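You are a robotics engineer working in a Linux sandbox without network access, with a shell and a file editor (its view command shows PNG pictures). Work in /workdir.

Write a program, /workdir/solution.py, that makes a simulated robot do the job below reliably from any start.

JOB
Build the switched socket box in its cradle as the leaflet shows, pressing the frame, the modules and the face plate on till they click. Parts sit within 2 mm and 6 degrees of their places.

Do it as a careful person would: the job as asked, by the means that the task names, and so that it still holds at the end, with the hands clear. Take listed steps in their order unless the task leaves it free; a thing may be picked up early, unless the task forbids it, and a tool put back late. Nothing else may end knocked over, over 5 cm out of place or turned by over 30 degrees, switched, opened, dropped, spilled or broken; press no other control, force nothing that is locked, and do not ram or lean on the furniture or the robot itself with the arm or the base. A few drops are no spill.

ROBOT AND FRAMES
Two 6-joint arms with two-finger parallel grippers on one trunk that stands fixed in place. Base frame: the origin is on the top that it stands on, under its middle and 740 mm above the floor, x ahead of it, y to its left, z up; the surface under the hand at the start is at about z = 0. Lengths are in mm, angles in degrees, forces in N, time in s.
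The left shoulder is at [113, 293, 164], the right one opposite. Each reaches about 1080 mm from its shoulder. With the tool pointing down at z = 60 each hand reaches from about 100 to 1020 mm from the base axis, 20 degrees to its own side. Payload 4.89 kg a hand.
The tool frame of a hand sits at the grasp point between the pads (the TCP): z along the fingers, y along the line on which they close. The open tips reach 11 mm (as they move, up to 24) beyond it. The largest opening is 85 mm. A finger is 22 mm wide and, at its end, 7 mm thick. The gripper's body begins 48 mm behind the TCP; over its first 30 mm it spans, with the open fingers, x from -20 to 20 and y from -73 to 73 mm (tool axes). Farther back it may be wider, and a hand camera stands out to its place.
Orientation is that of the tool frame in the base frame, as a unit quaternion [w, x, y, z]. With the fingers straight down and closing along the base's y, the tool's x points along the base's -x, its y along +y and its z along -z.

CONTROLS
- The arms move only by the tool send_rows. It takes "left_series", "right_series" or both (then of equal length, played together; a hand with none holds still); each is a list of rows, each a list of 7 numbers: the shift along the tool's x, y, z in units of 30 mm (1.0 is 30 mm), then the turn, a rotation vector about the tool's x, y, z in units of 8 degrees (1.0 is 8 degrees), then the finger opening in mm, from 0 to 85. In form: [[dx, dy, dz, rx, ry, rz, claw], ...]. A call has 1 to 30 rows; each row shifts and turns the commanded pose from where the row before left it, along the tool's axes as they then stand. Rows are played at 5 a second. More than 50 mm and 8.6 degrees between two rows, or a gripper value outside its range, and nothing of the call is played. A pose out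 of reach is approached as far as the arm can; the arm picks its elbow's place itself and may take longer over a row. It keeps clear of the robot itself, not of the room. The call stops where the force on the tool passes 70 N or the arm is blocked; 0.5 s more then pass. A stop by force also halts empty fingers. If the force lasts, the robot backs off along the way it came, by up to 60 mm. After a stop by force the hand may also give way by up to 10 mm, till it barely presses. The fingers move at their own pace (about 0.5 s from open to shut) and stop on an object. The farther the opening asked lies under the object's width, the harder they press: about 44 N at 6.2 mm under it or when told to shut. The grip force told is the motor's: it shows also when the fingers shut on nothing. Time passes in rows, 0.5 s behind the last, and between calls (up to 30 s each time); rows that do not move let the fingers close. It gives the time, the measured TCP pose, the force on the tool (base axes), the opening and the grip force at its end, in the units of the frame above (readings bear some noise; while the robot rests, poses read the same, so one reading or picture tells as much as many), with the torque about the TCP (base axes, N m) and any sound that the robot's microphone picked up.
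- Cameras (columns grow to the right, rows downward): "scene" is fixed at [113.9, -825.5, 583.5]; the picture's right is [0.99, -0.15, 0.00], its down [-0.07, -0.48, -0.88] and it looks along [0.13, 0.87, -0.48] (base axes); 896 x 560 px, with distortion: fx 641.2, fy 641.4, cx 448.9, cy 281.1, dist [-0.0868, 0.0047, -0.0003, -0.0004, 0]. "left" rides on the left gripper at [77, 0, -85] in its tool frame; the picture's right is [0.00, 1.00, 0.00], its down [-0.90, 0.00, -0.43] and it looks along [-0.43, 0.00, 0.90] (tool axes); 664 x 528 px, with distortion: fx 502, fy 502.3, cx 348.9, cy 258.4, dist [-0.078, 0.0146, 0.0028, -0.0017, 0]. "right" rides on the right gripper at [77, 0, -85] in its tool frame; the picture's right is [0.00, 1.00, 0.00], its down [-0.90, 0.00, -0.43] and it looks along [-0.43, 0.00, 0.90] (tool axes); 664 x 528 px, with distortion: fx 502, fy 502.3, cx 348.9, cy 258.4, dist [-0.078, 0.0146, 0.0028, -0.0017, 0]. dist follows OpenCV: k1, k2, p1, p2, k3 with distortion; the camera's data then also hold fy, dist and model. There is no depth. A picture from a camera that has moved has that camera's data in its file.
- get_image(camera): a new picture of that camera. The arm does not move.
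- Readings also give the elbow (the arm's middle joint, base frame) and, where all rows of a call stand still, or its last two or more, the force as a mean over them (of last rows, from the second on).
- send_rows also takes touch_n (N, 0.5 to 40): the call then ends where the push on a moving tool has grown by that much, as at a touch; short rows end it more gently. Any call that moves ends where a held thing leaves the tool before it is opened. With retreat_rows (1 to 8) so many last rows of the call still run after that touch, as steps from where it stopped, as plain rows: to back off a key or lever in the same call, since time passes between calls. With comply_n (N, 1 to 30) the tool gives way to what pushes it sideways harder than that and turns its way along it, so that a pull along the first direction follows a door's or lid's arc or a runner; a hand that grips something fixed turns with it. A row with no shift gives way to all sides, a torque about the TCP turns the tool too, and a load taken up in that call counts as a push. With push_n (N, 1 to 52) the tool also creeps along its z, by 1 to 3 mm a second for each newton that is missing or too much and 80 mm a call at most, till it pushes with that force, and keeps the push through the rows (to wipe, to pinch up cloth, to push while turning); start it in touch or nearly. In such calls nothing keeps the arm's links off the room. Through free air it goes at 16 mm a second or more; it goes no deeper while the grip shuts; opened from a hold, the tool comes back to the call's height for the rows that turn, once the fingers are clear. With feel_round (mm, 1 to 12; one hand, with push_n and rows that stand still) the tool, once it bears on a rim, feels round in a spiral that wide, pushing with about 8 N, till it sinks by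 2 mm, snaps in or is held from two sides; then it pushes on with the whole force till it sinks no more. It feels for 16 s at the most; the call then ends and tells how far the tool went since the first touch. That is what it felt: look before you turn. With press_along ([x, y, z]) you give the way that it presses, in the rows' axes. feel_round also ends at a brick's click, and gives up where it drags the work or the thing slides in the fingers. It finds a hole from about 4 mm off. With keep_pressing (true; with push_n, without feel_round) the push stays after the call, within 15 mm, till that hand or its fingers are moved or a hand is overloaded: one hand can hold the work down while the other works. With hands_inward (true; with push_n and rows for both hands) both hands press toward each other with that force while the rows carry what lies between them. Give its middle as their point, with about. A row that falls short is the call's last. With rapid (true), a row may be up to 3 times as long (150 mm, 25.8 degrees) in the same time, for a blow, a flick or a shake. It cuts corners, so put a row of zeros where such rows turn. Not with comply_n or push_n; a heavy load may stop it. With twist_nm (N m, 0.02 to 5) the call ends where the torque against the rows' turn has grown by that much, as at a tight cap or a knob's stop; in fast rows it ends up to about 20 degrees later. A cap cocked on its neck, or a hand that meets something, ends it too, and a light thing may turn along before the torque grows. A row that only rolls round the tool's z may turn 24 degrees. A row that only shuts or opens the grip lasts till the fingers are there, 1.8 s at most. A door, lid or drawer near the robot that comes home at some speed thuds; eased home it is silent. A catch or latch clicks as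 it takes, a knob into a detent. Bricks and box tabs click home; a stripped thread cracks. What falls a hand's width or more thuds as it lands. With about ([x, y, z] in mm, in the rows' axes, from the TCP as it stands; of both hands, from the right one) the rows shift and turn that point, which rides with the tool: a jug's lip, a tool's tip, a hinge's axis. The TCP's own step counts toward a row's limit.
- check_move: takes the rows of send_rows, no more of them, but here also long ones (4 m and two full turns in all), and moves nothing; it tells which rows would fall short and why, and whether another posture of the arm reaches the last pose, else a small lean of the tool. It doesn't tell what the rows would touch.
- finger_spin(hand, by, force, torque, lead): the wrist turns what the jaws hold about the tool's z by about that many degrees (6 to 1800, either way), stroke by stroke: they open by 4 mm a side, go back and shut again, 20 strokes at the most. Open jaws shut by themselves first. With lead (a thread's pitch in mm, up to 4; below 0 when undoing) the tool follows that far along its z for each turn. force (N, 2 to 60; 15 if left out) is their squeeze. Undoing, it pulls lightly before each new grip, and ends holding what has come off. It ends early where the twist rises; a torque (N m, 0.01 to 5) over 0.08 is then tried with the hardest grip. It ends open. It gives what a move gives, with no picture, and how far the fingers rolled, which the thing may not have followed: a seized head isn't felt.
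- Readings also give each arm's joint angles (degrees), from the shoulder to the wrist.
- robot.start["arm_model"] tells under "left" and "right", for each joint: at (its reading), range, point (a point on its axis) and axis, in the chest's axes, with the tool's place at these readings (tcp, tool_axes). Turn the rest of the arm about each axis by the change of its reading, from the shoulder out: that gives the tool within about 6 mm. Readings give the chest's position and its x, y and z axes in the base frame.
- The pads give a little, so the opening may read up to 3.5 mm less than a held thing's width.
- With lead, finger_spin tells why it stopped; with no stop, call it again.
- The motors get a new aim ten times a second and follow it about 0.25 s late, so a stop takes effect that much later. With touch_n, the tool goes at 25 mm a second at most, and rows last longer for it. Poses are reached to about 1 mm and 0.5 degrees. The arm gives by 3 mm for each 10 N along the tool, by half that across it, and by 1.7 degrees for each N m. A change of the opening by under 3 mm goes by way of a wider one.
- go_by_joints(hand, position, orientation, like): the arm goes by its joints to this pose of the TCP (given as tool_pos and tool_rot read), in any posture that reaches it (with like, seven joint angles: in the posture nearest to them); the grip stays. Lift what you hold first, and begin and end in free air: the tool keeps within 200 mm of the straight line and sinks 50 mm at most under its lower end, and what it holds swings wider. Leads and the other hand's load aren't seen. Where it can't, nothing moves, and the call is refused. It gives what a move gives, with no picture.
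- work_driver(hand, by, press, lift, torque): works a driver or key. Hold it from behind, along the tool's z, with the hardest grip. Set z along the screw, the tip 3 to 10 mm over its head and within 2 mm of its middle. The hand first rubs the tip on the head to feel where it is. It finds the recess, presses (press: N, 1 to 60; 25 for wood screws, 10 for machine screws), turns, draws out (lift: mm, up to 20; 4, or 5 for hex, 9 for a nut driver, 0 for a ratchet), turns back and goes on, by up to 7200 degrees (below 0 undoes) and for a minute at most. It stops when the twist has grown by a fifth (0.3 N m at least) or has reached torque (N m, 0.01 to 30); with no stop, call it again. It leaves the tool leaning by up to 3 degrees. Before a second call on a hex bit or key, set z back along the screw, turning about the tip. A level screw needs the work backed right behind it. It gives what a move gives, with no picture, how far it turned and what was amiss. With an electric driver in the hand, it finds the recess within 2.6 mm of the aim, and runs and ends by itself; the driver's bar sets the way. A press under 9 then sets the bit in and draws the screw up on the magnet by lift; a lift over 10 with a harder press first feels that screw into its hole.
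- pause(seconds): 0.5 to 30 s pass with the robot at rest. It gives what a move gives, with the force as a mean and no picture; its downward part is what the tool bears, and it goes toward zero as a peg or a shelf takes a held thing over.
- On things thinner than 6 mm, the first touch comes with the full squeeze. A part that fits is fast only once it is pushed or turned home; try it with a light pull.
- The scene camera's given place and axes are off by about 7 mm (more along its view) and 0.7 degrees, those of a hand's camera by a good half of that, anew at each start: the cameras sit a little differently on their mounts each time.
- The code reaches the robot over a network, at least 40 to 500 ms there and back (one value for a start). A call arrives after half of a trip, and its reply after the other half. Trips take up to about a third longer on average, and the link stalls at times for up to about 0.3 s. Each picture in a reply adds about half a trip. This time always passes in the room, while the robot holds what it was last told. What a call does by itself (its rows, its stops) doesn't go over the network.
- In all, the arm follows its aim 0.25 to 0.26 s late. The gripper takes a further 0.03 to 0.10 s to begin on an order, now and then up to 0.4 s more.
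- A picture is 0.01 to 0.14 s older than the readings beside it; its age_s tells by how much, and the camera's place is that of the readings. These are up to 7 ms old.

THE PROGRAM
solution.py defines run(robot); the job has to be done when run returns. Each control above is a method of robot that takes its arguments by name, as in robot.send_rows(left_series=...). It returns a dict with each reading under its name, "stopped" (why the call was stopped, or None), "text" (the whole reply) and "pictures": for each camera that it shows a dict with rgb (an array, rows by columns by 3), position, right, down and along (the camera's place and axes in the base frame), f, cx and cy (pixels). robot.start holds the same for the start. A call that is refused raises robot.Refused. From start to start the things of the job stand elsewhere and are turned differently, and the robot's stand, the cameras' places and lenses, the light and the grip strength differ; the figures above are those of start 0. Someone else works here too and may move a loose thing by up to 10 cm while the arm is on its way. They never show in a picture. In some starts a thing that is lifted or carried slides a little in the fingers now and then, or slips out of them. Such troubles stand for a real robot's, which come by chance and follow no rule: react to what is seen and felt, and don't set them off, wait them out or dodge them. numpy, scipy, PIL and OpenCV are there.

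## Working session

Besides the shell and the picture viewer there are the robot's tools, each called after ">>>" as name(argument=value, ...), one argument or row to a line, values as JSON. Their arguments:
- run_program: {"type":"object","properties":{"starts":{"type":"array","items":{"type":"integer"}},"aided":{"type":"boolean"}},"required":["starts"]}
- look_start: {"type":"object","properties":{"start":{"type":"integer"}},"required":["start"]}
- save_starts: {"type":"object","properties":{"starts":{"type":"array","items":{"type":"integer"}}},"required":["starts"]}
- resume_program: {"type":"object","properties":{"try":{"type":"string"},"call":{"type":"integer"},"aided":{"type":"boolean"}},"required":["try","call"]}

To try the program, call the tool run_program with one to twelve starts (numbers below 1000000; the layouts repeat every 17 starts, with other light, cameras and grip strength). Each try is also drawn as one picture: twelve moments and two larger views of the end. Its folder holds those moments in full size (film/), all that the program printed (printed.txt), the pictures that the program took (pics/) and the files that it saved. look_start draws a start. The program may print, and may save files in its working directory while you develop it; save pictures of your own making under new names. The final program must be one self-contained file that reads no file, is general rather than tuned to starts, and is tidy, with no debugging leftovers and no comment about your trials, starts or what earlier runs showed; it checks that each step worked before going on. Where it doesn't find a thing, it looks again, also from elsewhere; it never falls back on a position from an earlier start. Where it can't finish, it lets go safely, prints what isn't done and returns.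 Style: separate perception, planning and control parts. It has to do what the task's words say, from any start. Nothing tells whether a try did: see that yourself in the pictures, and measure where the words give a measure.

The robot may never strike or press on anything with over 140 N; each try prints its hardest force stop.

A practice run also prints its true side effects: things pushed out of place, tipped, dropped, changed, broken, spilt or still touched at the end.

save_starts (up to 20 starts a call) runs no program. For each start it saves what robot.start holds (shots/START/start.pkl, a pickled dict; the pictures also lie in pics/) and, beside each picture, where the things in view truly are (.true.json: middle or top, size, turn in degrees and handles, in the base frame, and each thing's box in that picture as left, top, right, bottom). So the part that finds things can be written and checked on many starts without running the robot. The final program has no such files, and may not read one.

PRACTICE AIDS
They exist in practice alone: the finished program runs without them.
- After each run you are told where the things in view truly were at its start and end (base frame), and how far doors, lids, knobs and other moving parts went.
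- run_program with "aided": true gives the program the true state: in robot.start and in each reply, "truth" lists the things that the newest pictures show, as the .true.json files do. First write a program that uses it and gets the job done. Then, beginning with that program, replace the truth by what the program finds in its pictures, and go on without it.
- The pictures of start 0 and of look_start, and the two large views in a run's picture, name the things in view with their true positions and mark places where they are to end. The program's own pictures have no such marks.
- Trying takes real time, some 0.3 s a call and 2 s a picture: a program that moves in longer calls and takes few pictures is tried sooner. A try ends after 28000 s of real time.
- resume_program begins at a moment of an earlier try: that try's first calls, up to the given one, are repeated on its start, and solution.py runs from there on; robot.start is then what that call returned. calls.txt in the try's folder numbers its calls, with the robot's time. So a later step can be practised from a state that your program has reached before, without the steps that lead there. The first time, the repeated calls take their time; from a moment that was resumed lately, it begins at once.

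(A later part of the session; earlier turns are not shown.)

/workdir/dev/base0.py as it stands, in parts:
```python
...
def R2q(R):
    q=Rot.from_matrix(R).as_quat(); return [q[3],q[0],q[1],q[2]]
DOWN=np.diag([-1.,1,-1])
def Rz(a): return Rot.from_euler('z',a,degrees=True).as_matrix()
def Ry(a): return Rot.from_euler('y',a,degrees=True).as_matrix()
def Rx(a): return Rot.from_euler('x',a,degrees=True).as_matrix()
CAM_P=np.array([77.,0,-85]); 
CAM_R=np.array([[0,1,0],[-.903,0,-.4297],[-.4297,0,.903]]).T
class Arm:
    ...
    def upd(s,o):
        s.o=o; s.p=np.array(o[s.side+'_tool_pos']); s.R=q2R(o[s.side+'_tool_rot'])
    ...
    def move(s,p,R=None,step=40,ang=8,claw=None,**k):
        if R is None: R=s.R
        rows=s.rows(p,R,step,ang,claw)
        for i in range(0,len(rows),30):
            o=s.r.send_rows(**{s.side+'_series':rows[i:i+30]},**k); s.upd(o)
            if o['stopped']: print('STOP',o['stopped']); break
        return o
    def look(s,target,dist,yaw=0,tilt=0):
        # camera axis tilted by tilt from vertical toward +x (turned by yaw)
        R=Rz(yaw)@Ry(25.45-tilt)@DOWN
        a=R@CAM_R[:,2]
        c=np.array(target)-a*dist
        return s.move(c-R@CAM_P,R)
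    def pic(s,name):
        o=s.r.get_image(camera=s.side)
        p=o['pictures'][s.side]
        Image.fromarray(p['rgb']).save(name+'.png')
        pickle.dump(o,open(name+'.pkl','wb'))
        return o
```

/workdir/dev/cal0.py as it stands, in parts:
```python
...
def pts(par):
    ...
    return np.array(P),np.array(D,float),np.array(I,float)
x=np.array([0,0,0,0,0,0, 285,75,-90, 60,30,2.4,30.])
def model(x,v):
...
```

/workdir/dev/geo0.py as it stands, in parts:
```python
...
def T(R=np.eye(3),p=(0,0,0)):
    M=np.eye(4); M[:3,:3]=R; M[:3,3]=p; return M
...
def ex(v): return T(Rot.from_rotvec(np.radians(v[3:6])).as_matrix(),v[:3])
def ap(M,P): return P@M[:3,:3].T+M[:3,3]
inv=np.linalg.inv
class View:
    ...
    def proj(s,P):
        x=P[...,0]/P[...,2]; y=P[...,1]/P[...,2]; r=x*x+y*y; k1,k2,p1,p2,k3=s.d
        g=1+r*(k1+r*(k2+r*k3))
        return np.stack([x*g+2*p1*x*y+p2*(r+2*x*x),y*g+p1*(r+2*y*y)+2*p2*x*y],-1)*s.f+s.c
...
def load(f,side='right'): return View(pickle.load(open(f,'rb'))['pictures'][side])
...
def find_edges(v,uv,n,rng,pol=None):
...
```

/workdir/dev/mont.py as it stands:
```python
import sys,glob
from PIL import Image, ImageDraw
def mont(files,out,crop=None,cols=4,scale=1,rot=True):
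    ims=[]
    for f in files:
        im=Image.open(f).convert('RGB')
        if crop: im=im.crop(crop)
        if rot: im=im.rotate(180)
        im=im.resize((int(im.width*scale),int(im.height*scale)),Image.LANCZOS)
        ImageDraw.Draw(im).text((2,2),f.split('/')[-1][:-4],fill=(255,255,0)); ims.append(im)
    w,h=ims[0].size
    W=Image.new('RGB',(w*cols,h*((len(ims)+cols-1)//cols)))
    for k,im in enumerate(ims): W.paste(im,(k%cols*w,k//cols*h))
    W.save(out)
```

View /tmp/a.png

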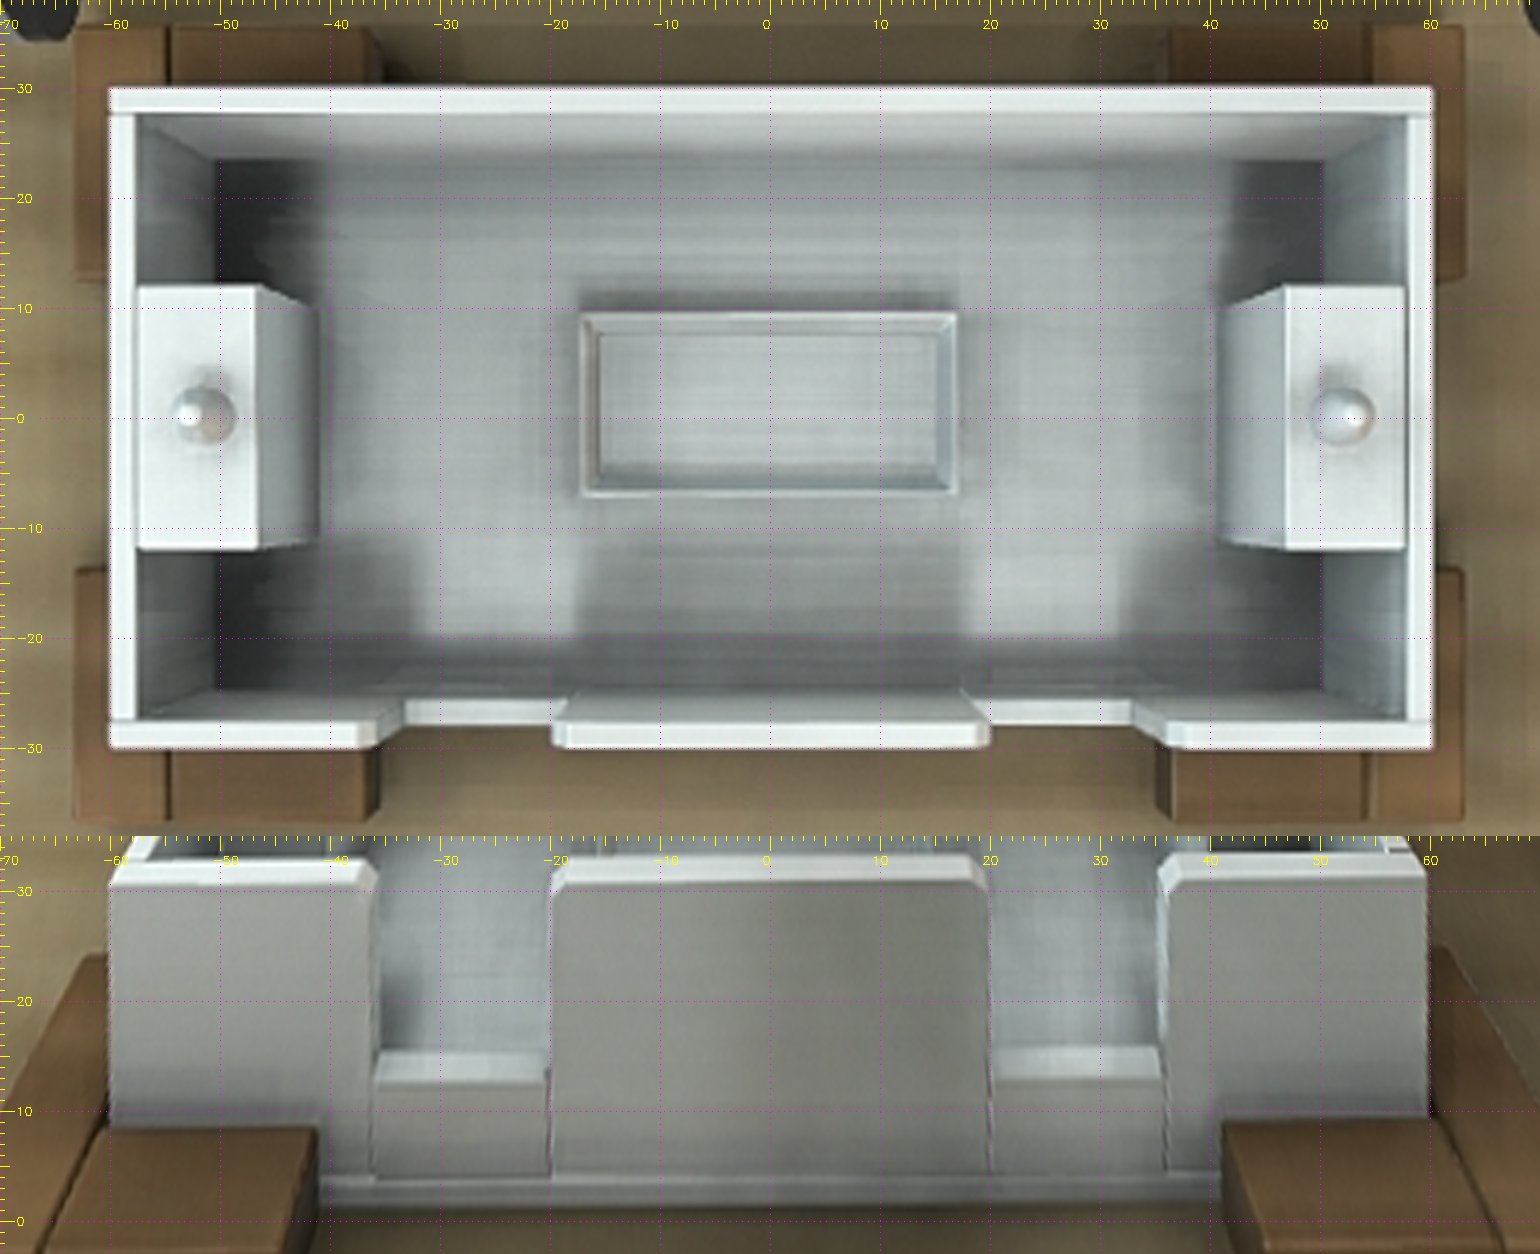

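```bash
cd /workdir; cat dev/base0.py > solution.py; cat >> solution.py <<'EOF'
def run(robot):
    L=Arm(robot,'left'); R=Arm(robot,'right')
    print(robot.check_move(right_series=[[0,10,0,0,0,0,85],[10,5,5,0,0,0,85],[0,0,0,0,0,30,85]]))
    print(robot.check_move(right_series=[[1,0,0,0,0,0,85]]))
    R.move([400,-174,325])
    L.move([350,500,400]); o=robot.go_by_joints(hand='left',position=[60,780,350],orientation=R2q(Rz(90)@DOWN)); print(o['text']); L.upd(o)
    def tour(name,c,views):
        for d,yaw,tilt in views:
            R.move(R.p*[1,1,0]+[0,0,max(R.p[2],130)])
            Rt=Rz(yaw)@Ry(25.45-tilt)@DOWN
            p=np.array(c)-Rt@CAM_R[:,2]*d-Rt@CAM_P
            R.move([p[0],p[1],max(p[2],130)],Rt)
            o=R.look(c,d,yaw,tilt); R.pic(f'{name}_{d}_{yaw}_{tilt}'); pickle.dump(o,open(f'{name}_{d}_{yaw}_{tilt}.rd','wb'))
    tour('box',[285,75,30],[(190,0,25),(190,0,0),(180,0,50),(200,90,25),(200,150,25),(200,45,45),(200,-90,25)])
    tour('term',[344,123,17],[(150,-14,0),(150,-14,50),(150,76,45),(150,166,45),(150,30,40)])
    tour('plate',[211,-297,8],[(190,57,0),(190,57,45)])
    R.move([400,-174,200],DOWN)
    R.move([400,-50,60],DOWN)
    for op in (85,60,40,20,9,0):
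        R.move([400,-50,42],DOWN,claw=op); o=robot.pause(seconds=.5);R.upd(o); R.pic(f'fing{op}')
        o=R.move([400,-50,12],DOWN,step=2,touch_n=3)
        print(op,o['stopped'],o['right_tool_pos'],o['right_contact_force'],o['right_opening'],o['clock'])
        o=robot.pause(seconds=.5); R.upd(o); print('   ',o['right_tool_pos'],o['right_contact_force'])
    print(o['text'])
    R.move([400,-50,100],DOWN)
    p0=R.p.copy(); print(p0)
    for d in ([0,0,0],[0,0,0],[.5,0,0],[.5,0,0],[-.5,0,0],[-.5,0,0],[0,.3,0],[0,.3,0],[0,-.3,0],[0,-.3,0],[0,0,.3],[0,0,.3],[0,0,-.3],[10,0,0],[0,0,0],[-10,0,0],[0,0,0],[0,30,0],[0,-30,0],[0,0,0]):
        o=robot.send_rows(right_series=[[*(np.array(d)/30),0,0,0,0]]); print(d,np.round(np.array(o['right_tool_pos'])-p0,1),o['right_tool_rot'],o['clock'])
    R.upd(o)
    # plate underside
    R.move([211,-200,150],Rz(57)@DOWN,claw=85); R.move([211,-297,80]); o=R.pic('plate_h'); 
    t=[t for t in o['truth'] if t['name']=='face plate'][0]; print(t)
    c=np.array(t['centre']); R.move(c+[0,0,70],Rz(t['yaw']+180)@DOWN); R.move(c+[0,0,14],step=10); o=R.move(R.p,claw=50); print(o['text'])
    R.move(c+[0,0,150]); R.pic('plate_inhand')
    R.move([330,-100,250],Rz(90)@DOWN); o=R.move([330,-50,250],Rx(90)@Rz(90)@DOWN); print(o['text'])
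    o=robot.go_by_joints(hand='left',position=[330,300,330],orientation=R2q(DOWN)); L.upd(o)
    for yaw,tilt in ((-90,75),(-60,70),(-90,55)):
        o=L.look([330,-40,250],220,yaw,tilt); L.pic(f'under{yaw}_{tilt}')
    print(o['text'])
EOF
```

```text
(no output)
```

>>> run_program(
  starts=[5],
  aided=true,
)

```text
start 5: the program ran to its end; ended at 152 s after 131 calls; force stops 0; side effects: none; picture: runs/004_start5/film.png
truly, at the start (base frame, mm): green terminal block middle [344.0, 123.0, 17.0], turned 76.0 degrees; black cord entry middle [393.0, 9.0, 18.0], turned -67.0 degrees; black cord entry middle [164.0, 76.0, 9.0], turned 119.0 degrees; grey mounting frame middle [355.0, 265.0, 23.0], turned -90.0 degrees; outlet module middle [206.0, -114.0, 14.0], turned 45.0 degrees; red switch module middle [332.0, -110.0, 24.0], turned -19.0 degrees; red switch module middle [394.0, 149.0, 24.0], turned -173.0 degrees; outlet module middle [145.0, -73.0, 14.0], turned -11.0 degrees; face plate middle [211.0, -297.0, 8.0], turned -123.0 degrees; socket leaflet middle [602.0, 17.0, 133.0], turned -89.0 degrees; socket work board middle [330.0, 75.0, 10.0], turned -90.0 degrees; blue lead plug middle [543.0, -380.0, 8.0], turned 179.0 degrees; socket back shell middle [285.0, 75.0, 27.0], turned -90.0 degrees; blue connector middle [540.0, -420.0, 7.0], turned 180.0 degrees; blue lead middle [387.0, -400.0, 3.0]; green lead plug middle [523.0, -460.0, 8.0], turned 180.0 degrees
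truly, at the end (base frame, mm): green terminal block middle [344.0, 123.0, 17.0], turned 76.0 degrees; black cord entry middle [393.0, 9.0, 18.0], turned -67.0 degrees; black cord entry middle [164.0, 76.0, 9.0], turned 119.0 degrees; grey mounting frame middle [355.0, 265.0, 23.0], turned -90.0 degrees; outlet module middle [206.0, -114.0, 14.0], turned 45.0 degrees; red switch module middle [332.0, -110.0, 24.0], turned -19.0 degrees; red switch module middle [394.0, 149.0, 24.0], turned -173.0 degrees; outlet module middle [145.0, -73.0, 14.0], turned -11.0 degrees; face plate middle [211.0, -297.0, 8.0], turned -123.0 degrees; socket back shell middle [285.0, 75.0, 27.0], turned -90.0 degrees; socket work board middle [330.0, 75.0, 10.0], turned -90.0 degrees; socket leaflet middle [602.0, 17.0, 133.0], turned -89.0 degrees; blue lead middle [387.0, -400.0, 3.0]
 [120.0, 60.0, 15.0], 'yaw': -123.0, 'tilt': 0, 'foot_top_z': [0.0, 15.0]}
clock: 136.0
left_tool_pos: [59.8, 779.9, 349.9]
left_tool_rot: [-0.001, -0.707, 0.707, 0.0]
left_contact_force: [-0.5, -0.9, -0.3]
left_mean force: [-0.04, -0.41, -0.01]
left_wrist_torque: [0.01, 0.0, -0.04]
left_opening: 85.1
left_grasp_force: 0.1
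left_joint angles: [-111.8, -21.5, 0.0, 106.7, 85.1, 90.1, -21.8]
left_elbow: [123.0, 278.3, 558.6]
right_tool_pos: [209.7, -284.2, 88.4]
right_tool_rot: [0.003, -0.478, 0.878, -0.002]
right_contact_force: [-0.7, 0.6, 0.1]
right_mean force: [-0.39, 0.14, 0.14]
right_wrist_torque: [-0.01, -0.01, 0.02]
right_opening: 50.4
right_grasp_force: 0.0
right_joint angles: [0.7, -50.6, 0.0, 156.0, 105.9, 90.0, -56.3]
right_elbow: [-268.2, -415.1, 431.8]
right joints allow a turn about the tool's z of: [10.0, 0.0]
chest position: [-0.0, -0.0, 164.0]
chest axes: [[1.0, 0.0, 0.0], [0.0, 1.0, 0.0], [0.0, 0.0, 1.0]]
clock: 142.2
left_tool_pos: [59.8, 779.9, 349.9]
left_tool_rot: [-0.001, -0.707, 0.707, 0.0]
left_contact_force: [-0.3, -0.4, -0.3]
left_wrist_torque: [-0.02, 0.01, 0.01]
left_opening: 85.1
left_grasp_force: 0.1
left_joint angles: [-111.8, -21.5, 0.0, 106.7, 85.1, 90.1, -21.8]
left_elbow: [123.0, 278.3, 558.6]
right_tool_pos: [330.0, -51.2, 249.4]
right_tool_rot: [0.491, -0.508, 0.512, 0.488]
right_contact_force: [0.2, -0.6, 0.0]
right_wrist_torque: [0.03, 0.0, -0.02]
right_opening: 50.4
right_grasp_force: 0.2
right_joint angles: [-1.5, -14.4, 0.0, 148.9, 110.0, 2.6, -114.4]
right_elbow: [-43.6, -410.4, 576.0]
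right joints allow a turn about the tool's z of: [300.0, -70.0]
chest position: [-0.0, -0.0, 164.0]
chest axes: [[1.0, 0.0001, 0.0], [-0.0001, 1.0, 0.0], [0.0, 0.0, 1.0]]
clock: 152.2
left_tool_pos: [329.8, 32.1, 339.6]
left_tool_rot: [0.177, 0.684, 0.685, -0.178]
left_contact_force: [-0.1, 0.2, -1.2]
left_wrist_torque: [0.02, 0.02, 0.01]
left_opening: 85.1
left_grasp_force: 0.0
left_joint angles: [24.5, -17.8, 0.0, 113.7, 108.9, 63.7, -62.3]
left_elbow: [-60.3, 466.1, 568.0]
right_tool_pos: [330.0, -51.6, 249.7]
right_tool_rot: [0.489, -0.51, 0.512, 0.488]
right_contact_force: [0.3, 0.6, 0.1]
right_wrist_torque: [-0.01, 0.03, 0.0]
right_opening: 50.4
right_grasp_force: 0.0
right_joint angles: [-1.5, -14.9, 0.0, 147.7, 104.1, 2.8, -118.6]
right_elbow: [-50.8, -407.2, 574.6]
left joints allow a turn about the tool's z of: [110.0, -230.0]
chest position: [-0.0, -0.0, 164.0]
chest axes: [[1.0, 0.0, 0.0], [0.0, 1.0, 0.0], [0.0, 0.0, 1.0]]
```

```bash
cd /workdir/runs/004_start5; grep -v -E "^(left_|right_|chest|clock)" printed.txt | cut -c1-700; python3 -c "
import sys,glob; sys.path.insert(0,'/workdir/dev')
from mont import *
mont(sorted(glob.glob('term*.png')),'/tmp/b.png',(349-85,258-75,349+85,258+75),3,3)
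mont([f'fing{o}.png' for o in (85,60,40,20,9,0)],'/tmp/a.png',(0,280,664,528),3,.9)
"
```

```text
{'stopped': None, 'text': 'right hand would fall short: row 2, 3 (row 2: the arm would meet the other arm; short by 363.0 mm and 0.0 degrees; another posture of the arm reaches the last pose)', 'right hand would fall short': 'row 2, 3 (row 2: the arm would meet the other arm; short by 363.0 mm and 0.0 degrees; another posture of the arm reaches the last pose)', 'truth': [{'name': 'green terminal block', 'centre': [344.0, 123.0, 17.0], 'size': [34.0, 14.0, 15.0], 'yaw': 76.0, 'tilt': 0, 'foot_top_z': [9.0, 24.0]}, {'name': 'black cord entry', 'centre': [393.0, 9.0, 18.0], 'size': [22.0, 9.0, 18.0], 'yaw': -67.0, 'tilt': 0, 'foot_top_z': [9.0, 27.0]}, {'name': 'black cord entry', 'centre': [16
{'stopped': None, 'text': 'every row is in reach', 'every row is in reach': '', 'truth': [{'name': 'green terminal block', 'centre': [344.0, 123.0, 17.0], 'size': [34.0, 14.0, 15.0], 'yaw': 76.0, 'tilt': 0, 'foot_top_z': [9.0, 24.0]}, {'name': 'black cord entry', 'centre': [393.0, 9.0, 18.0], 'size': [22.0, 9.0, 18.0], 'yaw': -67.0, 'tilt': 0, 'foot_top_z': [9.0, 27.0]}, {'name': 'black cord entry', 'centre': [164.0, 76.0, 9.0], 'size': [22.0, 9.0, 18.0], 'yaw': 119.0, 'tilt': 0, 'foot_top_z': [0.0, 18.0]}, {'name': 'grey mounting frame', 'centre': [355.0, 265.0, 23.0], 'size': [113.0, 53.0, 7.0], 'yaw': -90.0, 'tilt': 0, 'foot_top_z': [19.0, 26.0]}, {'name': 'outlet module', 'centre': [206.
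STOP stopped in row 5 (right hand): the force on the tool changed by as much as was asked; the commanded pose now lies on the row's line, as far along as the tool got
85 stopped in row 5 (right hand): the force on the tool changed by as much as was asked; the commanded pose now lies on the row's line, as far along as the tool got [400.5, -51.0, 36.9] [0.3, -0.2, 1.3] 85.3 82.0
    [400.5, -51.0, 36.9] [0.1, -0.2, 1.2]
STOP stopped in row 8 (right hand): the force on the tool changed by as much as was asked; the commanded pose now lies on the row's line, as far along as the tool got
60 stopped in row 8 (right hand): the force on the tool changed by as much as was asked; the commanded pose now lies on the row's line, as far along as the tool got [398.7, -49.6, 27.8] [-0.6, -0.5, 0.7] 60.2 88.1
    [398.7, -49.6, 27.8] [-0.1, 0.0, 0.2]
STOP stopped in row 8 (right hand): the force on the tool changed by as much as was asked; the commanded pose now lies on the row's line, as far along as the tool got
40 stopped in row 8 (right hand): the force on the tool changed by as much as was asked; the commanded pose now lies on the row's line, as far along as the tool got [400.9, -49.0, 31.5] [1.3, -0.1, 0.1] 40.3 94.2
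    [400.3, -49.3, 31.3] [-0.1, 0.0, 0.5]
STOP stopped in row 6 (right hand): the force on the tool changed by as much as was asked; the commanded pose now lies on the row's line, as far along as the tool got
20 stopped in row 6 (right hand): the force on the tool changed by as much as was asked; the commanded pose now lies on the row's line, as far along as the tool got [399.7, -50.3, 33.0] [0.3, -0.2, 1.5] 20.2 100.0
    [399.7, -50.3, 33.0] [0.3, 0.0, 0.4]
STOP stopped in row 7 (right hand): the force on the tool changed by as much as was asked; the commanded pose now lies on the row's line, as far along as the tool got
9 stopped in row 7 (right hand): the force on the tool changed by as much as was asked; the commanded pose now lies on the row's line, as far along as the tool got [400.7, -50.0, 33.3] [1.0, -0.3, 0.6] 8.9 105.8
    [400.7, -50.0, 33.3] [-0.6, -0.8, 0.1]
STOP stopped in row 7 (right hand): the force on the tool changed by as much as was asked; the commanded pose now lies on the row's line, as far along as the tool got
0 stopped in row 7 (right hand): the force on the tool changed by as much as was asked; the commanded pose now lies on the row's line, as far along as the tool got [399.6, -49.6, 33.0] [-0.2, -0.6, 0.8] 0.0 111.6
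    [399.6, -49.7, 33.0] [-0.2, 1.2, 0.5]
[399.2 -49.4  99.2]
[0, 0, 0] [ 0.1  0.  -0.4] [0.0, -0.002, 1.0, 0.002] 114.5
[0, 0, 0] [ 0.1  0.  -0.4] [0.0, -0.002, 1.0, 0.002] 115.3
[0.5, 0, 0] [ 0.1  0.  -0.4] [0.0, -0.002, 1.0, 0.002] 116.0
[0.5, 0, 0] [-0.8  0.4 -0.4] [0.001, -0.002, 1.0, 0.002] 116.8
[-0.5, 0, 0] [ 0.1  0.  -0.1] [0.0, -0.002, 1.0, 0.002] 117.6
[-0.5, 0, 0] [ 1.1  0.  -0.1] [0.0, -0.002, 1.0, 0.002] 118.4
[0, 0.3, 0] [ 1.1  0.  -0.1] [0.0, -0.002, 1.0, 0.002] 119.2
[0, 0.3, 0] [ 1.2 -0.3  0.7] [0.001, -0.002, 1.0, 0.002] 120.0
[0, -0.3, 0] [ 1.2 -0.3  0.6] [0.0, -0.002, 1.0, 0.002] 120.7
[0, -0.3, 0] [ 1.2 -0.3  0.6] [0.0, -0.002, 1.0, 0.002] 121.5
[0, 0, 0.3] [ 0.4 -1.1  0.7] [0.001, -0.002, 1.0, 0.002] 122.3
[0, 0, 0.3] [ 0.4 -1.   0.7] [0.0, -0.002, 1.0, 0.002] 123.1
[0, 0, -0.3] [ 0.4 -1.1  0.7] [0.0, -0.002, 1.0, 0.002] 123.9
[10, 0, 0] [-9.3 -1.3  0.4] [0.001, -0.002, 1.0, 0.002] 124.7
[0, 0, 0] [-9.2 -1.4  0.4] [0.0, -0.002, 1.0, 0.002] 125.5
[-10, 0, 0] [ 1.  -1.1  1.1] [0.0, -0.002, 1.0, 0.002] 126.3
[0, 0, 0] [ 0.8 -1.   1. ] [0.0, -0.002, 1.0, 0.002] 127.0
[0, 30, 0] [ 1.3 29.7  1.1] [0.001, -0.002, 1.0, 0.0] 127.8
[0, -30, 0] [ 1.8 -0.4  0.3] [0.001, -0.002, 1.0, 0.003] 128.6
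[0, 0, 0] [ 1.7 -0.1  0.2] [0.0, -0.002, 1.0, 0.002] 129.4
{'name': 'face plate', 'centre': [211.0, -297.0, 8.0], 'size': [120.0, 60.0, 15.0], 'yaw': -123.0, 'tilt': 0, 'foot_top_z': [0.0, 15.0]}
right joints allow a turn about the tool's z of: [10.0, 0.0]
right joints allow a turn about the tool's z of: [300.0, -70.0]
left joints allow a turn about the tool's z of: [110.0, -230.0]
```

View /tmp/b.png

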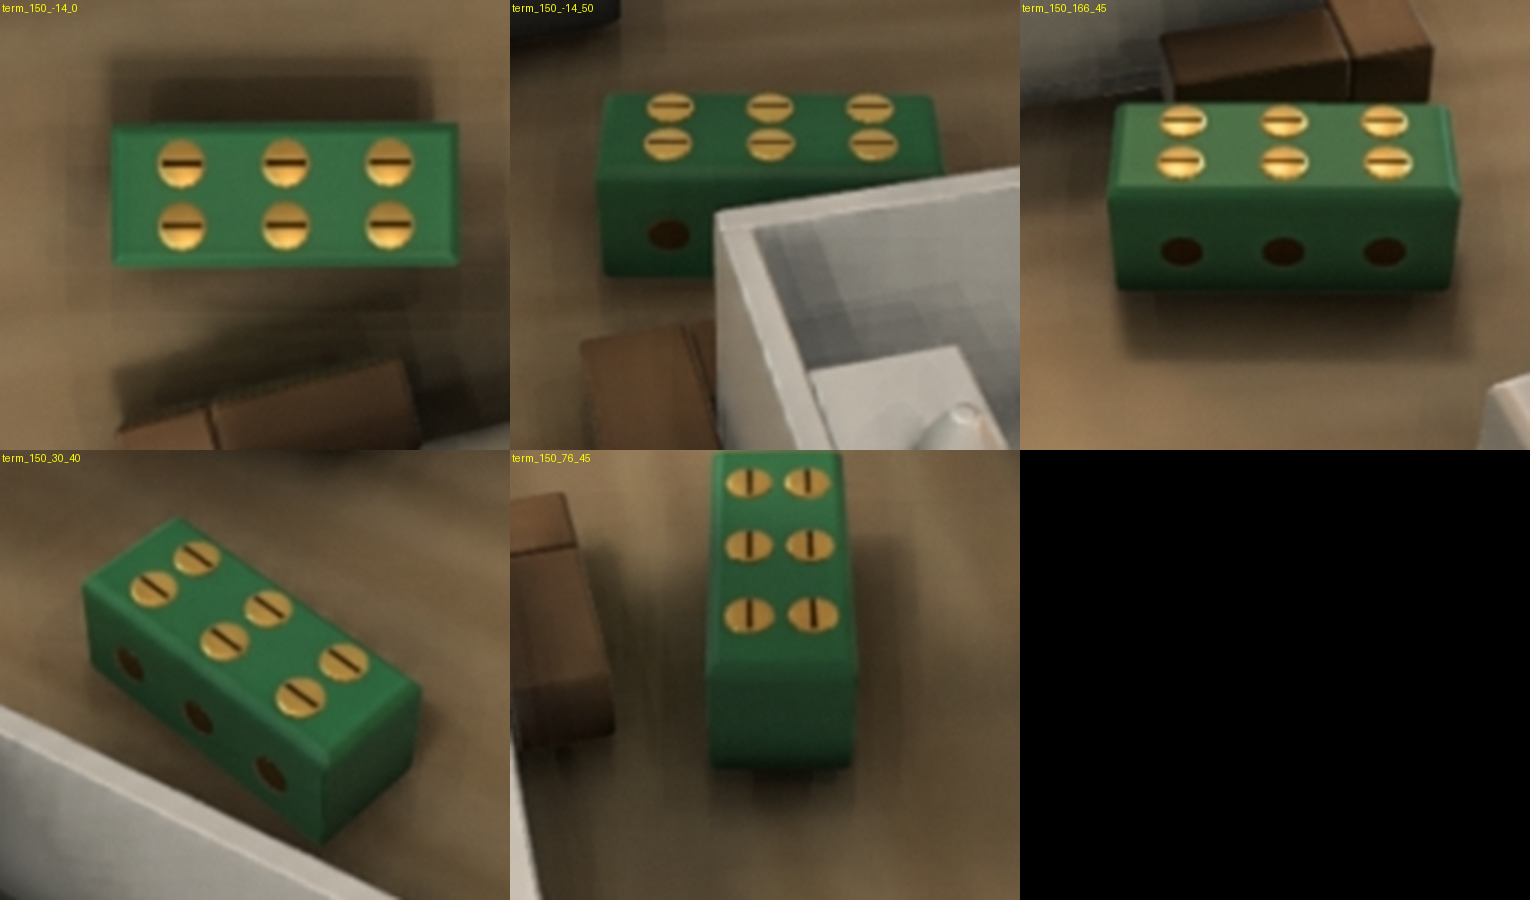

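View /tmp/a.png

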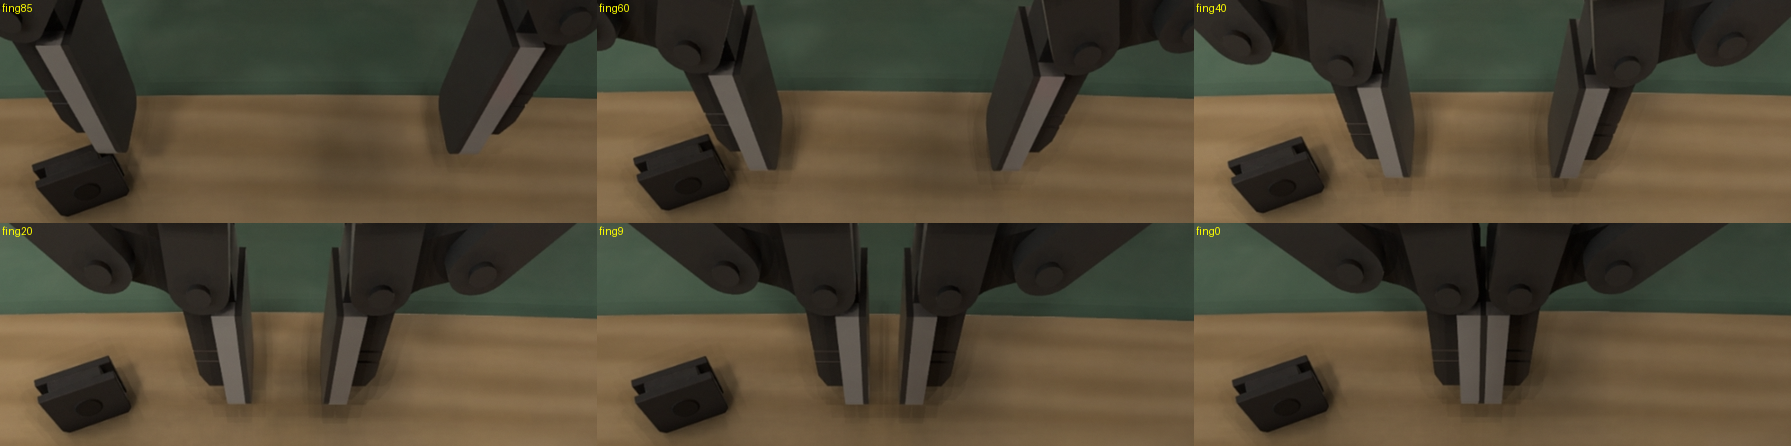

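```bash
cd /workdir; cat dev/base0.py > solution.py; cat >> solution.py <<'EOF'
def run(robot):
    L=Arm(robot,'left'); R=Arm(robot,'right')
    R.move([400,-174,325])
    o=robot.go_by_joints(hand='left',position=[60,780,350],orientation=R2q(Rz(90)@DOWN)); L.upd(o)
    R.move([285,75,150],DOWN); R.move([285,75,95],DOWN)
    log=[]
    for d in ([0,0,0],[0,0,0],[.3,0,0],[.3,0,0],[.3,0,0],[.3,0,0],[-.3,0,0],[-.3,0,0],[-.3,0,0],[-.3,0,0],[0,.3,0],[0,.3,0],[0,.3,0],[0,-.3,0],[0,-.3,0],[0,-.3,0],[0,0,.3],[0,0,.3],[0,0,-.6],[10,0,0],[0,0,0],[-10,0,0],[0,0,0],[0,15,0],[0,-15,0],[0,0,0],[0,0,-20],[0,0,20],[-10,0,0],[10,0,0],[0,-15,0],[0,15,0],[0,0,10],[0,0,-10]):
        o=robot.send_rows(right_series=[[*(np.array(d)/30),0,0,0,85]]); p=robot.get_image(camera='right')
        o.pop('truth',0); log.append((d,o,p['pictures']['right']))
    pickle.dump(log,open('log.pkl','wb'))
    R.upd(o)
    # plate underside, by the left hand
    o=robot.go_by_joints(hand='right',position=[60,-780,350],orientation=R2q(Rz(-90)@DOWN)); R.upd(o); print(o['right_joint angles'])
    o=robot.go_by_joints(hand='left',position=[330,200,300],orientation=R2q(DOWN)); L.upd(o)
    L.move([211,-297,130],Rz(-123)@DOWN); o=L.pic('plate_h'); 
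    t=[t for t in o['truth'] if t['name']=='face plate'][0]; print(t,L.p)
    c=np.array(t['centre']); L.move(c+[0,0,70],Rz(t['yaw'])@DOWN); L.move(c+[0,0,14],step=10); o=L.move(L.p,claw=50); print(o['left_opening'],o['left_grasp_force'],L.p)
    L.move(c+[0,0,150]); L.pic('plate_inhand')
    L.move([330,100,250],Rz(-90)@DOWN); o=L.move([330,50,200],Rx(-80)@Rz(-90)@DOWN); print(L.p,L.R)
    o=robot.go_by_joints(hand='right',position=[330,-300,330],orientation=R2q(DOWN)); R.upd(o)
    for yaw,tilt in ((90,80),(60,75),(90,60)):
        o=R.look([330,35,200],210,yaw,tilt); R.pic(f'under{yaw}_{tilt}')
EOF
```

```text
(no output)
```

>>> run_program(
  starts=[5],
  aided=true,
)

```text
start 5: the program ran to its end; ended at 72 s after 90 calls; force stops 0; side effects: sb plate is still touched; picture: runs/005_start5/film.png
truly, at the start (base frame, mm): green terminal block middle [344.0, 123.0, 17.0], turned 76.0 degrees; black cord entry middle [393.0, 9.0, 18.0], turned -67.0 degrees; black cord entry middle [164.0, 76.0, 9.0], turned 119.0 degrees; grey mounting frame middle [355.0, 265.0, 23.0], turned -90.0 degrees; outlet module middle [206.0, -114.0, 14.0], turned 45.0 degrees; red switch module middle [332.0, -110.0, 24.0], turned -19.0 degrees; red switch module middle [394.0, 149.0, 24.0], turned -173.0 degrees; outlet module middle [145.0, -73.0, 14.0], turned -11.0 degrees; face plate middle [211.0, -297.0, 8.0], turned -123.0 degrees; socket leaflet middle [602.0, 17.0, 133.0], turned -89.0 degrees; socket work board middle [330.0, 75.0, 10.0], turned -90.0 degrees; blue lead plug middle [543.0, -380.0, 8.0], turned 179.0 degrees; socket back shell middle [285.0, 75.0, 27.0], turned -90.0 degrees; blue connector middle [540.0, -420.0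, 7.0], turned 180.0 degrees; blue lead middle [387.0, -400.0, 3.0]; green lead plug middle [523.0, -460.0, 8.0], turned 180.0 degrees
truly, at the end (base frame, mm): green terminal block middle [344.0, 123.0, 17.0], turned 76.0 degrees; black cord entry middle [393.0, 9.0, 18.0], turned -67.0 degrees; black cord entry middle [164.0, 76.0, 9.0], turned 119.0 degrees; grey mounting frame middle [355.0, 265.0, 23.0], turned -90.0 degrees; outlet module middle [206.0, -114.0, 14.0], turned 45.0 degrees; red switch module middle [332.0, -110.0, 24.0], turned -19.0 degrees; red switch module middle [394.0, 149.0, 24.0], turned -173.0 degrees; outlet module middle [145.0, -73.0, 14.0], turned -11.0 degrees; face plate middle [330.0, 35.0, 196.0], turned -89.0 degrees; socket back shell middle [285.0, 75.0, 27.0], turned -90.0 degrees; socket work board middle [330.0, 75.0, 10.0], turned -90.0 degrees; socket leaflet middle [602.0, 17.0, 133.0], turned -89.0 degrees
[-112.1, -21.6, 0.0, 106.7, 85.1, 89.8, -22.3]
{'name': 'face plate', 'centre': [211.0, -297.0, 8.0], 'size': [120.0, 60.0, 15.0], 'yaw': -123.0, 'tilt': 0, 'foot_top_z': [0.0, 15.0]} [ 212.6 -293.3  134.7]
60.0 30.9 [ 208.9 -297.8   23.3]
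[330.3  50.2 201.9] [[-5.07204830e-03  9.99986992e-01  5.38323532e-04]
 [ 1.82283552e-01  1.45387378e-03 -9.83244930e-01]
 [-9.83232923e-01 -4.88893825e-03 -1.82288555e-01]]
```

```bash
cd /workdir/dev; cat > t1.py <<'EOF'
from geo0 import *
np.set_printoptions(suppress=True,linewidth=200,precision=2)
src=open('cal0.py').read(); exec(src[src.index('def pts'):src.index('x=np.array')])
log=pickle.load(open('../runs/005_start5/log.pkl','rb'))
P,D,I=pts([60,30,2.4,30.])
def model(M,v):
    uv=v.proj(ap(M,P)); d=v.proj(ap(M,P+D*.1))-uv; d/=np.linalg.norm(d,axis=1)[:,None]
    n=np.c_[-d[:,1],d[:,0]]; n*=np.sign(((v.proj(ap(M,P+I*.1))-uv)*n).sum(1))[:,None]
    return uv,n
def fit(v,M,rs):
    for rng in rs:
        uv,n=model(M,v); off,g=find_edges(v,uv,n,rng,np.ones(len(n))); q=uv+n*off[:,None]; w=np.clip(g/30,0,1)
        r=least_squares(lambda x:((v.proj(ap(M@ex(x),P))-q)*n).sum(1)*w,np.zeros(6),loss='cauchy',f_scale=rng/5); M=M@ex(r.x)
    return M,np.median(abs(r.fun))
cum=np.zeros(3)
for k,(d,o,pic) in enumerate(log):
    v=View(pic); cum+=np.array(d)*[-1,1,-1]
    M,e=fit(v,inv(v.T)@T(Rz(-90),[285,75,9]),(20,12,8,4,2,1.5,1.5))
    tcp=ap(T(Rz(-90),[285,75,9])@inv(M),np.array([0,24,150.]))
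    tc=ap(v.T,np.array([0,24,150.]))
    ang=Rot.from_matrix((T(Rz(-90))@inv(M))[:3,:3]); a2=Rot.from_matrix(v.T[:3,:3])
    if k==0: t0=tcp;r0=np.array(o['right_tool_pos']);c0=tc;a0=ang;a20=a2
    print(f'{str(d):14s}','true-cmd',tcp-t0-cum,'read-cmd',o['right_tool_pos']-r0-cum,'cam-cmd',tc-c0-cum,np.degrees((ang*a0.inv()).as_rotvec()),np.degrees((a2*a20.inv()).as_rotvec()),round(e,2))
EOF
python3 t1.py; cd ../runs/005_start5;  python3 -c "
import sys,glob; sys.path.insert(0,'/workdir/dev')
from mont import *
mont(sorted(glob.glob('under*.png'))+['plate_inhand.png'],'/tmp/b.png',(349-250,258-150,349+250,258+270),2,1.5)"
```

```text
[0, 0, 0]      true-cmd [0. 0. 0.] read-cmd [0. 0. 0.] cam-cmd [0. 0. 0.] [0. 0. 0.] [0. 0. 0.] 0.16
[0, 0, 0]      true-cmd [-0.01 -0.   -0.01] read-cmd [0. 0. 0.] cam-cmd [ 0.09 -0.01 -0.  ] [-0.01 -0.02  0.  ] [-0.01  0.    0.  ] 0.16
[0.3, 0, 0]    true-cmd [ 0.29 -0.03 -0.02] read-cmd [0.3 0.  0. ] cam-cmd [ 0.29 -0.01 -0.  ] [ 0.02 -0.01  0.01] [-0.01  0.    0.  ] 0.16
[0.3, 0, 0]    true-cmd [-0.35  0.36 -0.01] read-cmd [-0.3  0.3 -0.1] cam-cmd [-0.3   0.16 -0.1 ] [-0.07  0.1  -0.04] [-0.01  0.   -0.01] 0.14
[0.3, 0, 0]    true-cmd [-0.39 -0.53  0.95] read-cmd [-0.5 -0.6  1. ] cam-cmd [-0.13 -0.79  0.88] [-0.18  0.09 -0.09] [-0.03  0.01 -0.02] 0.17
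[0.3, 0, 0]    true-cmd [-0.09 -0.51  0.88] read-cmd [-0.2 -0.5  1. ] cam-cmd [ 0.17 -0.69  0.78] [-0.18  0.11 -0.03] [-0.03  0.01 -0.01] 0.16
[-0.3, 0, 0]   true-cmd [-0.39 -0.48  0.92] read-cmd [-0.5 -0.5  1. ] cam-cmd [-0.23 -0.69  0.88] [-0.22  0.13 -0.07] [-0.03  0.01 -0.01] 0.16
[-0.3, 0, 0]   true-cmd [ 0.25 -0.87  0.91] read-cmd [ 0.1 -0.7  1.1] cam-cmd [ 0.5  -0.97  0.7 ] [-0.15  0.15 -0.06] [-0.02  0.   -0.02] 0.18
[-0.3, 0, 0]   true-cmd [-0.07 -0.89  0.91] read-cmd [-0.2 -0.7  1.1] cam-cmd [ 0.21 -0.97  0.71] [-0.11  0.12 -0.06] [-0.02 -0.01 -0.01] 0.17
[-0.3, 0, 0]   true-cmd [-0.35 -0.88  0.9 ] read-cmd [-0.5 -0.7  1.1] cam-cmd [-0.09 -1.07  0.71] [-0.13  0.15 -0.05] [-0.02 -0.01 -0.01] 0.17
[0, 0.3, 0]    true-cmd [-0.37 -1.19  0.9 ] read-cmd [-0.5 -1.   1.1] cam-cmd [-0.09 -1.27  0.71] [-0.11  0.13 -0.06] [-0.02 -0.01 -0.01] 0.18
[0, 0.3, 0]    true-cmd [-0.06 -0.56  0.77] read-cmd [-0.  -0.3  0.9] cam-cmd [ 0.1  -0.56  0.9 ] [-0.11  0.08 -0.05] [-0.02  0.   -0.01] 0.18
[0, 0.3, 0]    true-cmd [-0.05 -0.86  0.87] read-cmd [-0.  -0.6  1. ] cam-cmd [ 0.11 -0.83  1.01] [-0.07  0.09 -0.06] [-0.   -0.01 -0.01] 0.18
[0, -0.3, 0]   true-cmd [-0.04 -0.56  0.85] read-cmd [-0.  -0.3  1. ] cam-cmd [ 0.11 -0.53  1.01] [-0.07  0.08 -0.06] [-0.   -0.01 -0.01] 0.19
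[0, -0.3, 0]   true-cmd [-0.36 -1.22  0.93] read-cmd [-0.5 -1.3  0.9] cam-cmd [-0.07 -1.24  0.92] [-0.06  0.1  -0.05] [-0.01 -0.01 -0.01] 0.18
[0, -0.3, 0]   true-cmd [-0.37 -0.93  0.83] read-cmd [-0.5 -1.   0.8] cam-cmd [-0.09 -0.97  0.91] [-0.06  0.16 -0.04] [-0.02 -0.01 -0.01] 0.18
[0, 0, 0.3]    true-cmd [ 0.26 -2.13  1.12] read-cmd [ 0.2 -2.   1.3] cam-cmd [ 0.39 -2.12  1.09] [-0.09  0.08 -0.05] [-0.    0.01 -0.01] 0.17
[0, 0, 0.3]    true-cmd [ 0.24 -2.17  1.35] read-cmd [ 0.1 -2.   1.5] cam-cmd [ 0.28 -2.14  1.29] [-0.06  0.14 -0.05] [-0.02  0.01 -0.  ] 0.14
[0, 0, -0.6]   true-cmd [-0.79 -1.81  1.8 ] read-cmd [-0.9 -1.8  2. ] cam-cmd [-0.79 -1.93  1.91] [-0.15  0.07 -0.08] [-0.01 -0.01 -0.01] 0.15
[10, 0, 0]     true-cmd [ 0.29 -1.37  1.74] read-cmd [ 0.4 -1.2  1.8] cam-cmd [ 0.47 -1.43  1.75] [-0.04  0.06 -0.06] [-0.02 -0.03  0.  ] 0.12
[0, 0, 0]      true-cmd [ 0.51 -1.37  1.72] read-cmd [ 0.4 -1.2  1.8] cam-cmd [ 0.48 -1.44  1.79] [-0.09  0.33 -0.05] [-0.02  0.01 -0.  ] 0.13
[-10, 0, 0]    true-cmd [ 0.29 -1.5   1.18] read-cmd [ 0.1 -1.3  1.2] cam-cmd [ 0.29 -1.71  1.12] [-0.15  0.18 -0.08] [-0.03  0.05 -0.02] 0.15
[0, 0, 0]      true-cmd [ 0.36 -1.41  1.24] read-cmd [ 0.2 -1.3  1.3] cam-cmd [ 0.38 -1.66  1.19] [-0.19  0.09 -0.11] [-0.01  0.01 -0.02] 0.15
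[0, 15, 0]     true-cmd [-0.09 -1.71  0.99] read-cmd [-0.1 -1.6  1. ] cam-cmd [ 0.18 -1.83  0.89] [-0.19  0.04 -0.05] [-0.09  0.01 -0.02] 0.16
[0, -15, 0]    true-cmd [-0.38 -0.5  -0.27] read-cmd [-0.5 -0.4  0. ] cam-cmd [-0.31 -0.81 -0.4 ] [-0.11  0.11 -0.08] [ 0.05  0.   -0.02] 0.14
[0, 0, 0]      true-cmd [-0.47 -0.6  -0.39] read-cmd [-0.5 -0.4 -0.3] cam-cmd [-0.33 -0.86 -0.42] [-0.1   0.01 -0.04] [-0.02  0.02 -0.01] 0.12
[0, 0, -20]    true-cmd [ 0.59 -1.59 -0.12] read-cmd [ 0.8 -1.4  0.1] cam-cmd [ 0.8  -1.63 -0.26] [ 0.17 -0.06 -0.01] [ 0.13 -0.09 -0.01] 0.12
[0, 0, 20]     true-cmd [-0.24 -0.71  0.9 ] read-cmd [-0.4 -0.9  0.9] cam-cmd [-0.36 -0.87  0.96] [ 0.05 -0.06 -0.03] [ 0.14 -0.11  0.02] 0.14
[-10, 0, 0]    true-cmd [-0.65 -2.52  0.01] read-cmd [-0.8 -2.6  0.4] cam-cmd [-0.54 -2.64 -0.09] [0.21 0.02 0.  ] [ 0.16 -0.07  0.01] 0.17
[10, 0, 0]     true-cmd [-0.05 -1.88 -0.19] read-cmd [-0.3 -1.9 -0.1] cam-cmd [ 0.05 -1.87 -0.26] [ 0.19 -0.09 -0.03] [ 0.17 -0.16  0.04] 0.17
[0, -15, 0]    true-cmd [ 0.39 -1.21 -0.35] read-cmd [ 0.3 -1.3 -0.5] cam-cmd [ 0.49 -1.3  -0.57] [-0.   -0.03 -0.08] [ 0.21 -0.09  0.03] 0.17
[0, 15, 0]     true-cmd [ 0.06 -1.39  0.21] read-cmd [-0.1 -1.2  0.3] cam-cmd [ 0.26 -1.3   0.08] [ 0.1   0.03 -0.02] [ 0.09 -0.12 -0.  ] 0.15
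[0, 0, 10]     true-cmd [ 0.1  -1.19  0.19] read-cmd [-0.3 -1.4  0. ] cam-cmd [ 0.42 -1.22  0.25] [-0.09 -0.03 -0.09] [ 0.13 -0.1  -0.  ] 0.1
[0, 0, -10]    true-cmd [ 0.1  -1.37  0.23] read-cmd [-0.1 -1.4  0.2] cam-cmd [ 0.39 -1.21  0.3 ] [ 0.16  0.05 -0.05] [ 0.18 -0.13 -0.  ] 0.15
```

View /tmp/b.png

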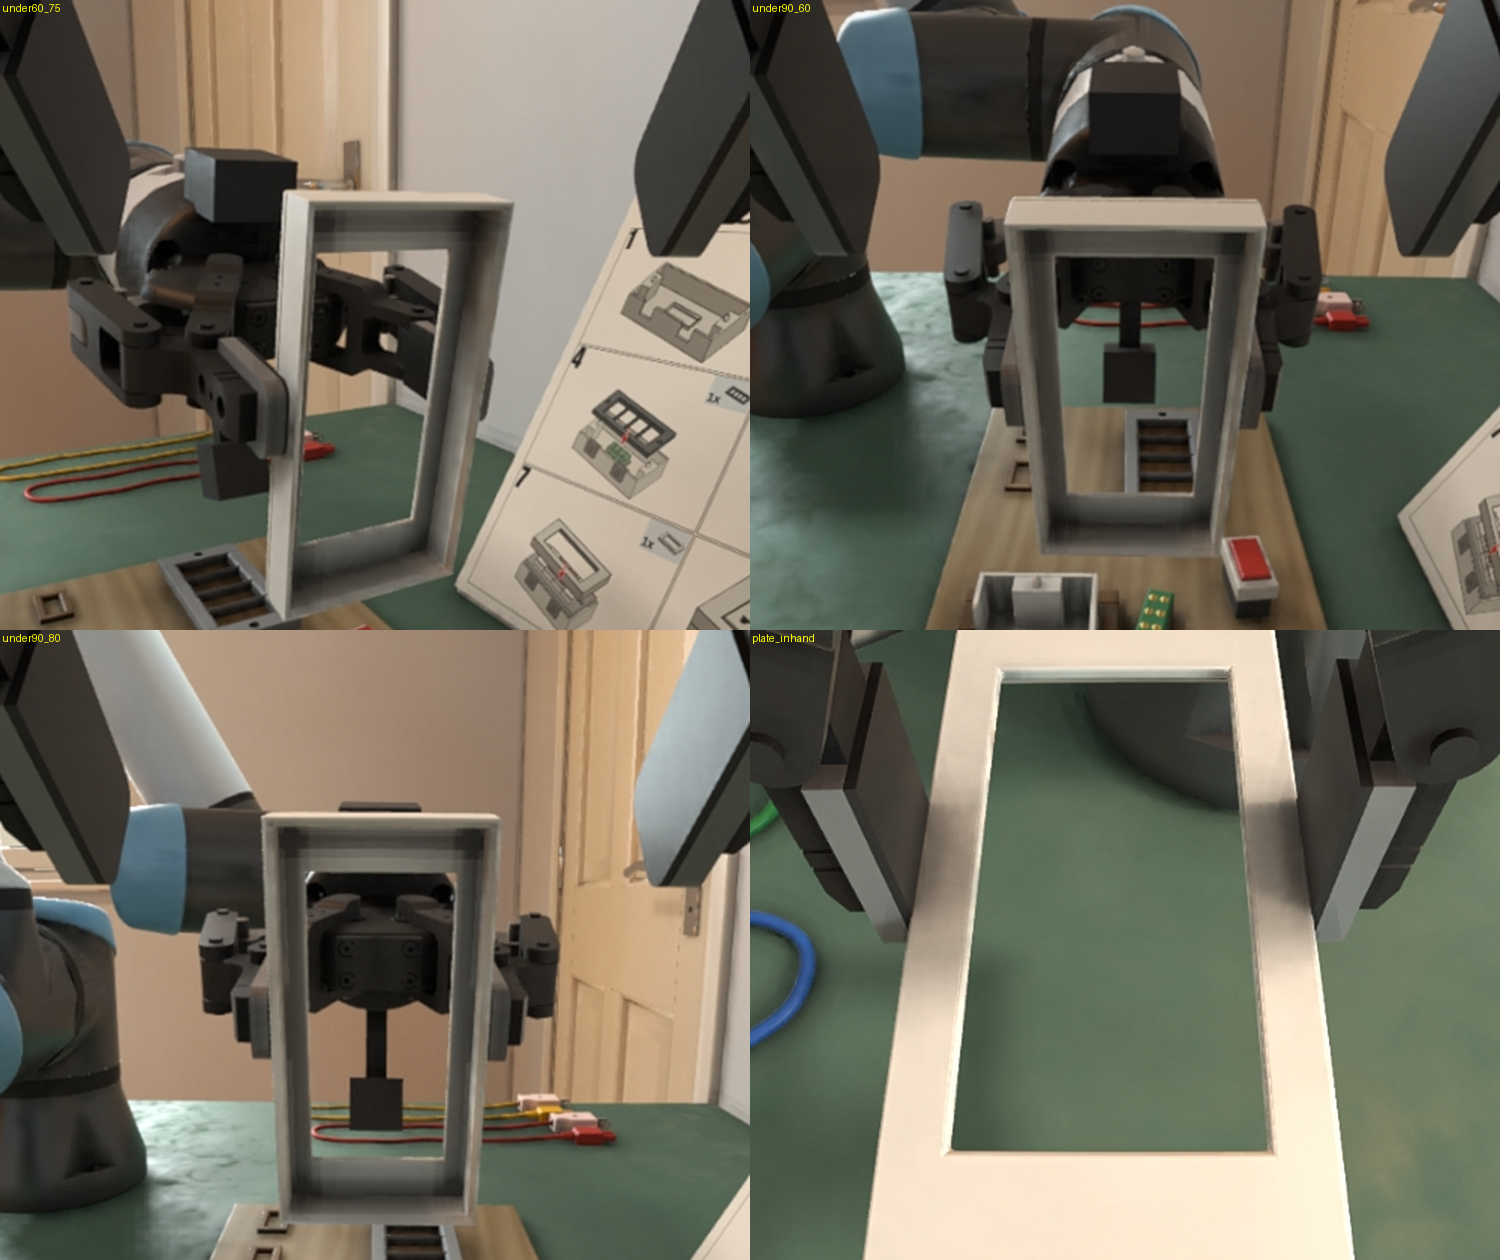

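```bash
cd /workdir; cat dev/base0.py > solution.py; cat >> solution.py <<'EOF'
def run(robot):
    L=Arm(robot,'left'); R=Arm(robot,'right')
    R.move([400,-174,325])
    R.move([285,75,150],DOWN)
    log=[]
    seq=[[0]*6]*4
    for ax in range(6):
        e=np.eye(6)[ax]*(.2 if ax<3 else .1)
        seq+=[e]*16+[-e]*16
    seq+=[np.eye(6)[2]*5,-np.eye(6)[2]*5]*8
    seq+=[np.eye(6)[0]*25,-np.eye(6)[0]*25]*6
    for d in seq:
        o=robot.send_rows(right_series=[[*(np.array(d[:3])/30),*(np.array(d[3:])/8),85]])
        log.append((d,o['right_tool_pos'],o['right_tool_rot'],o['right_joint angles']))
    pickle.dump(log,open('log.pkl','wb'))
EOF
```

```text
(no output)
```

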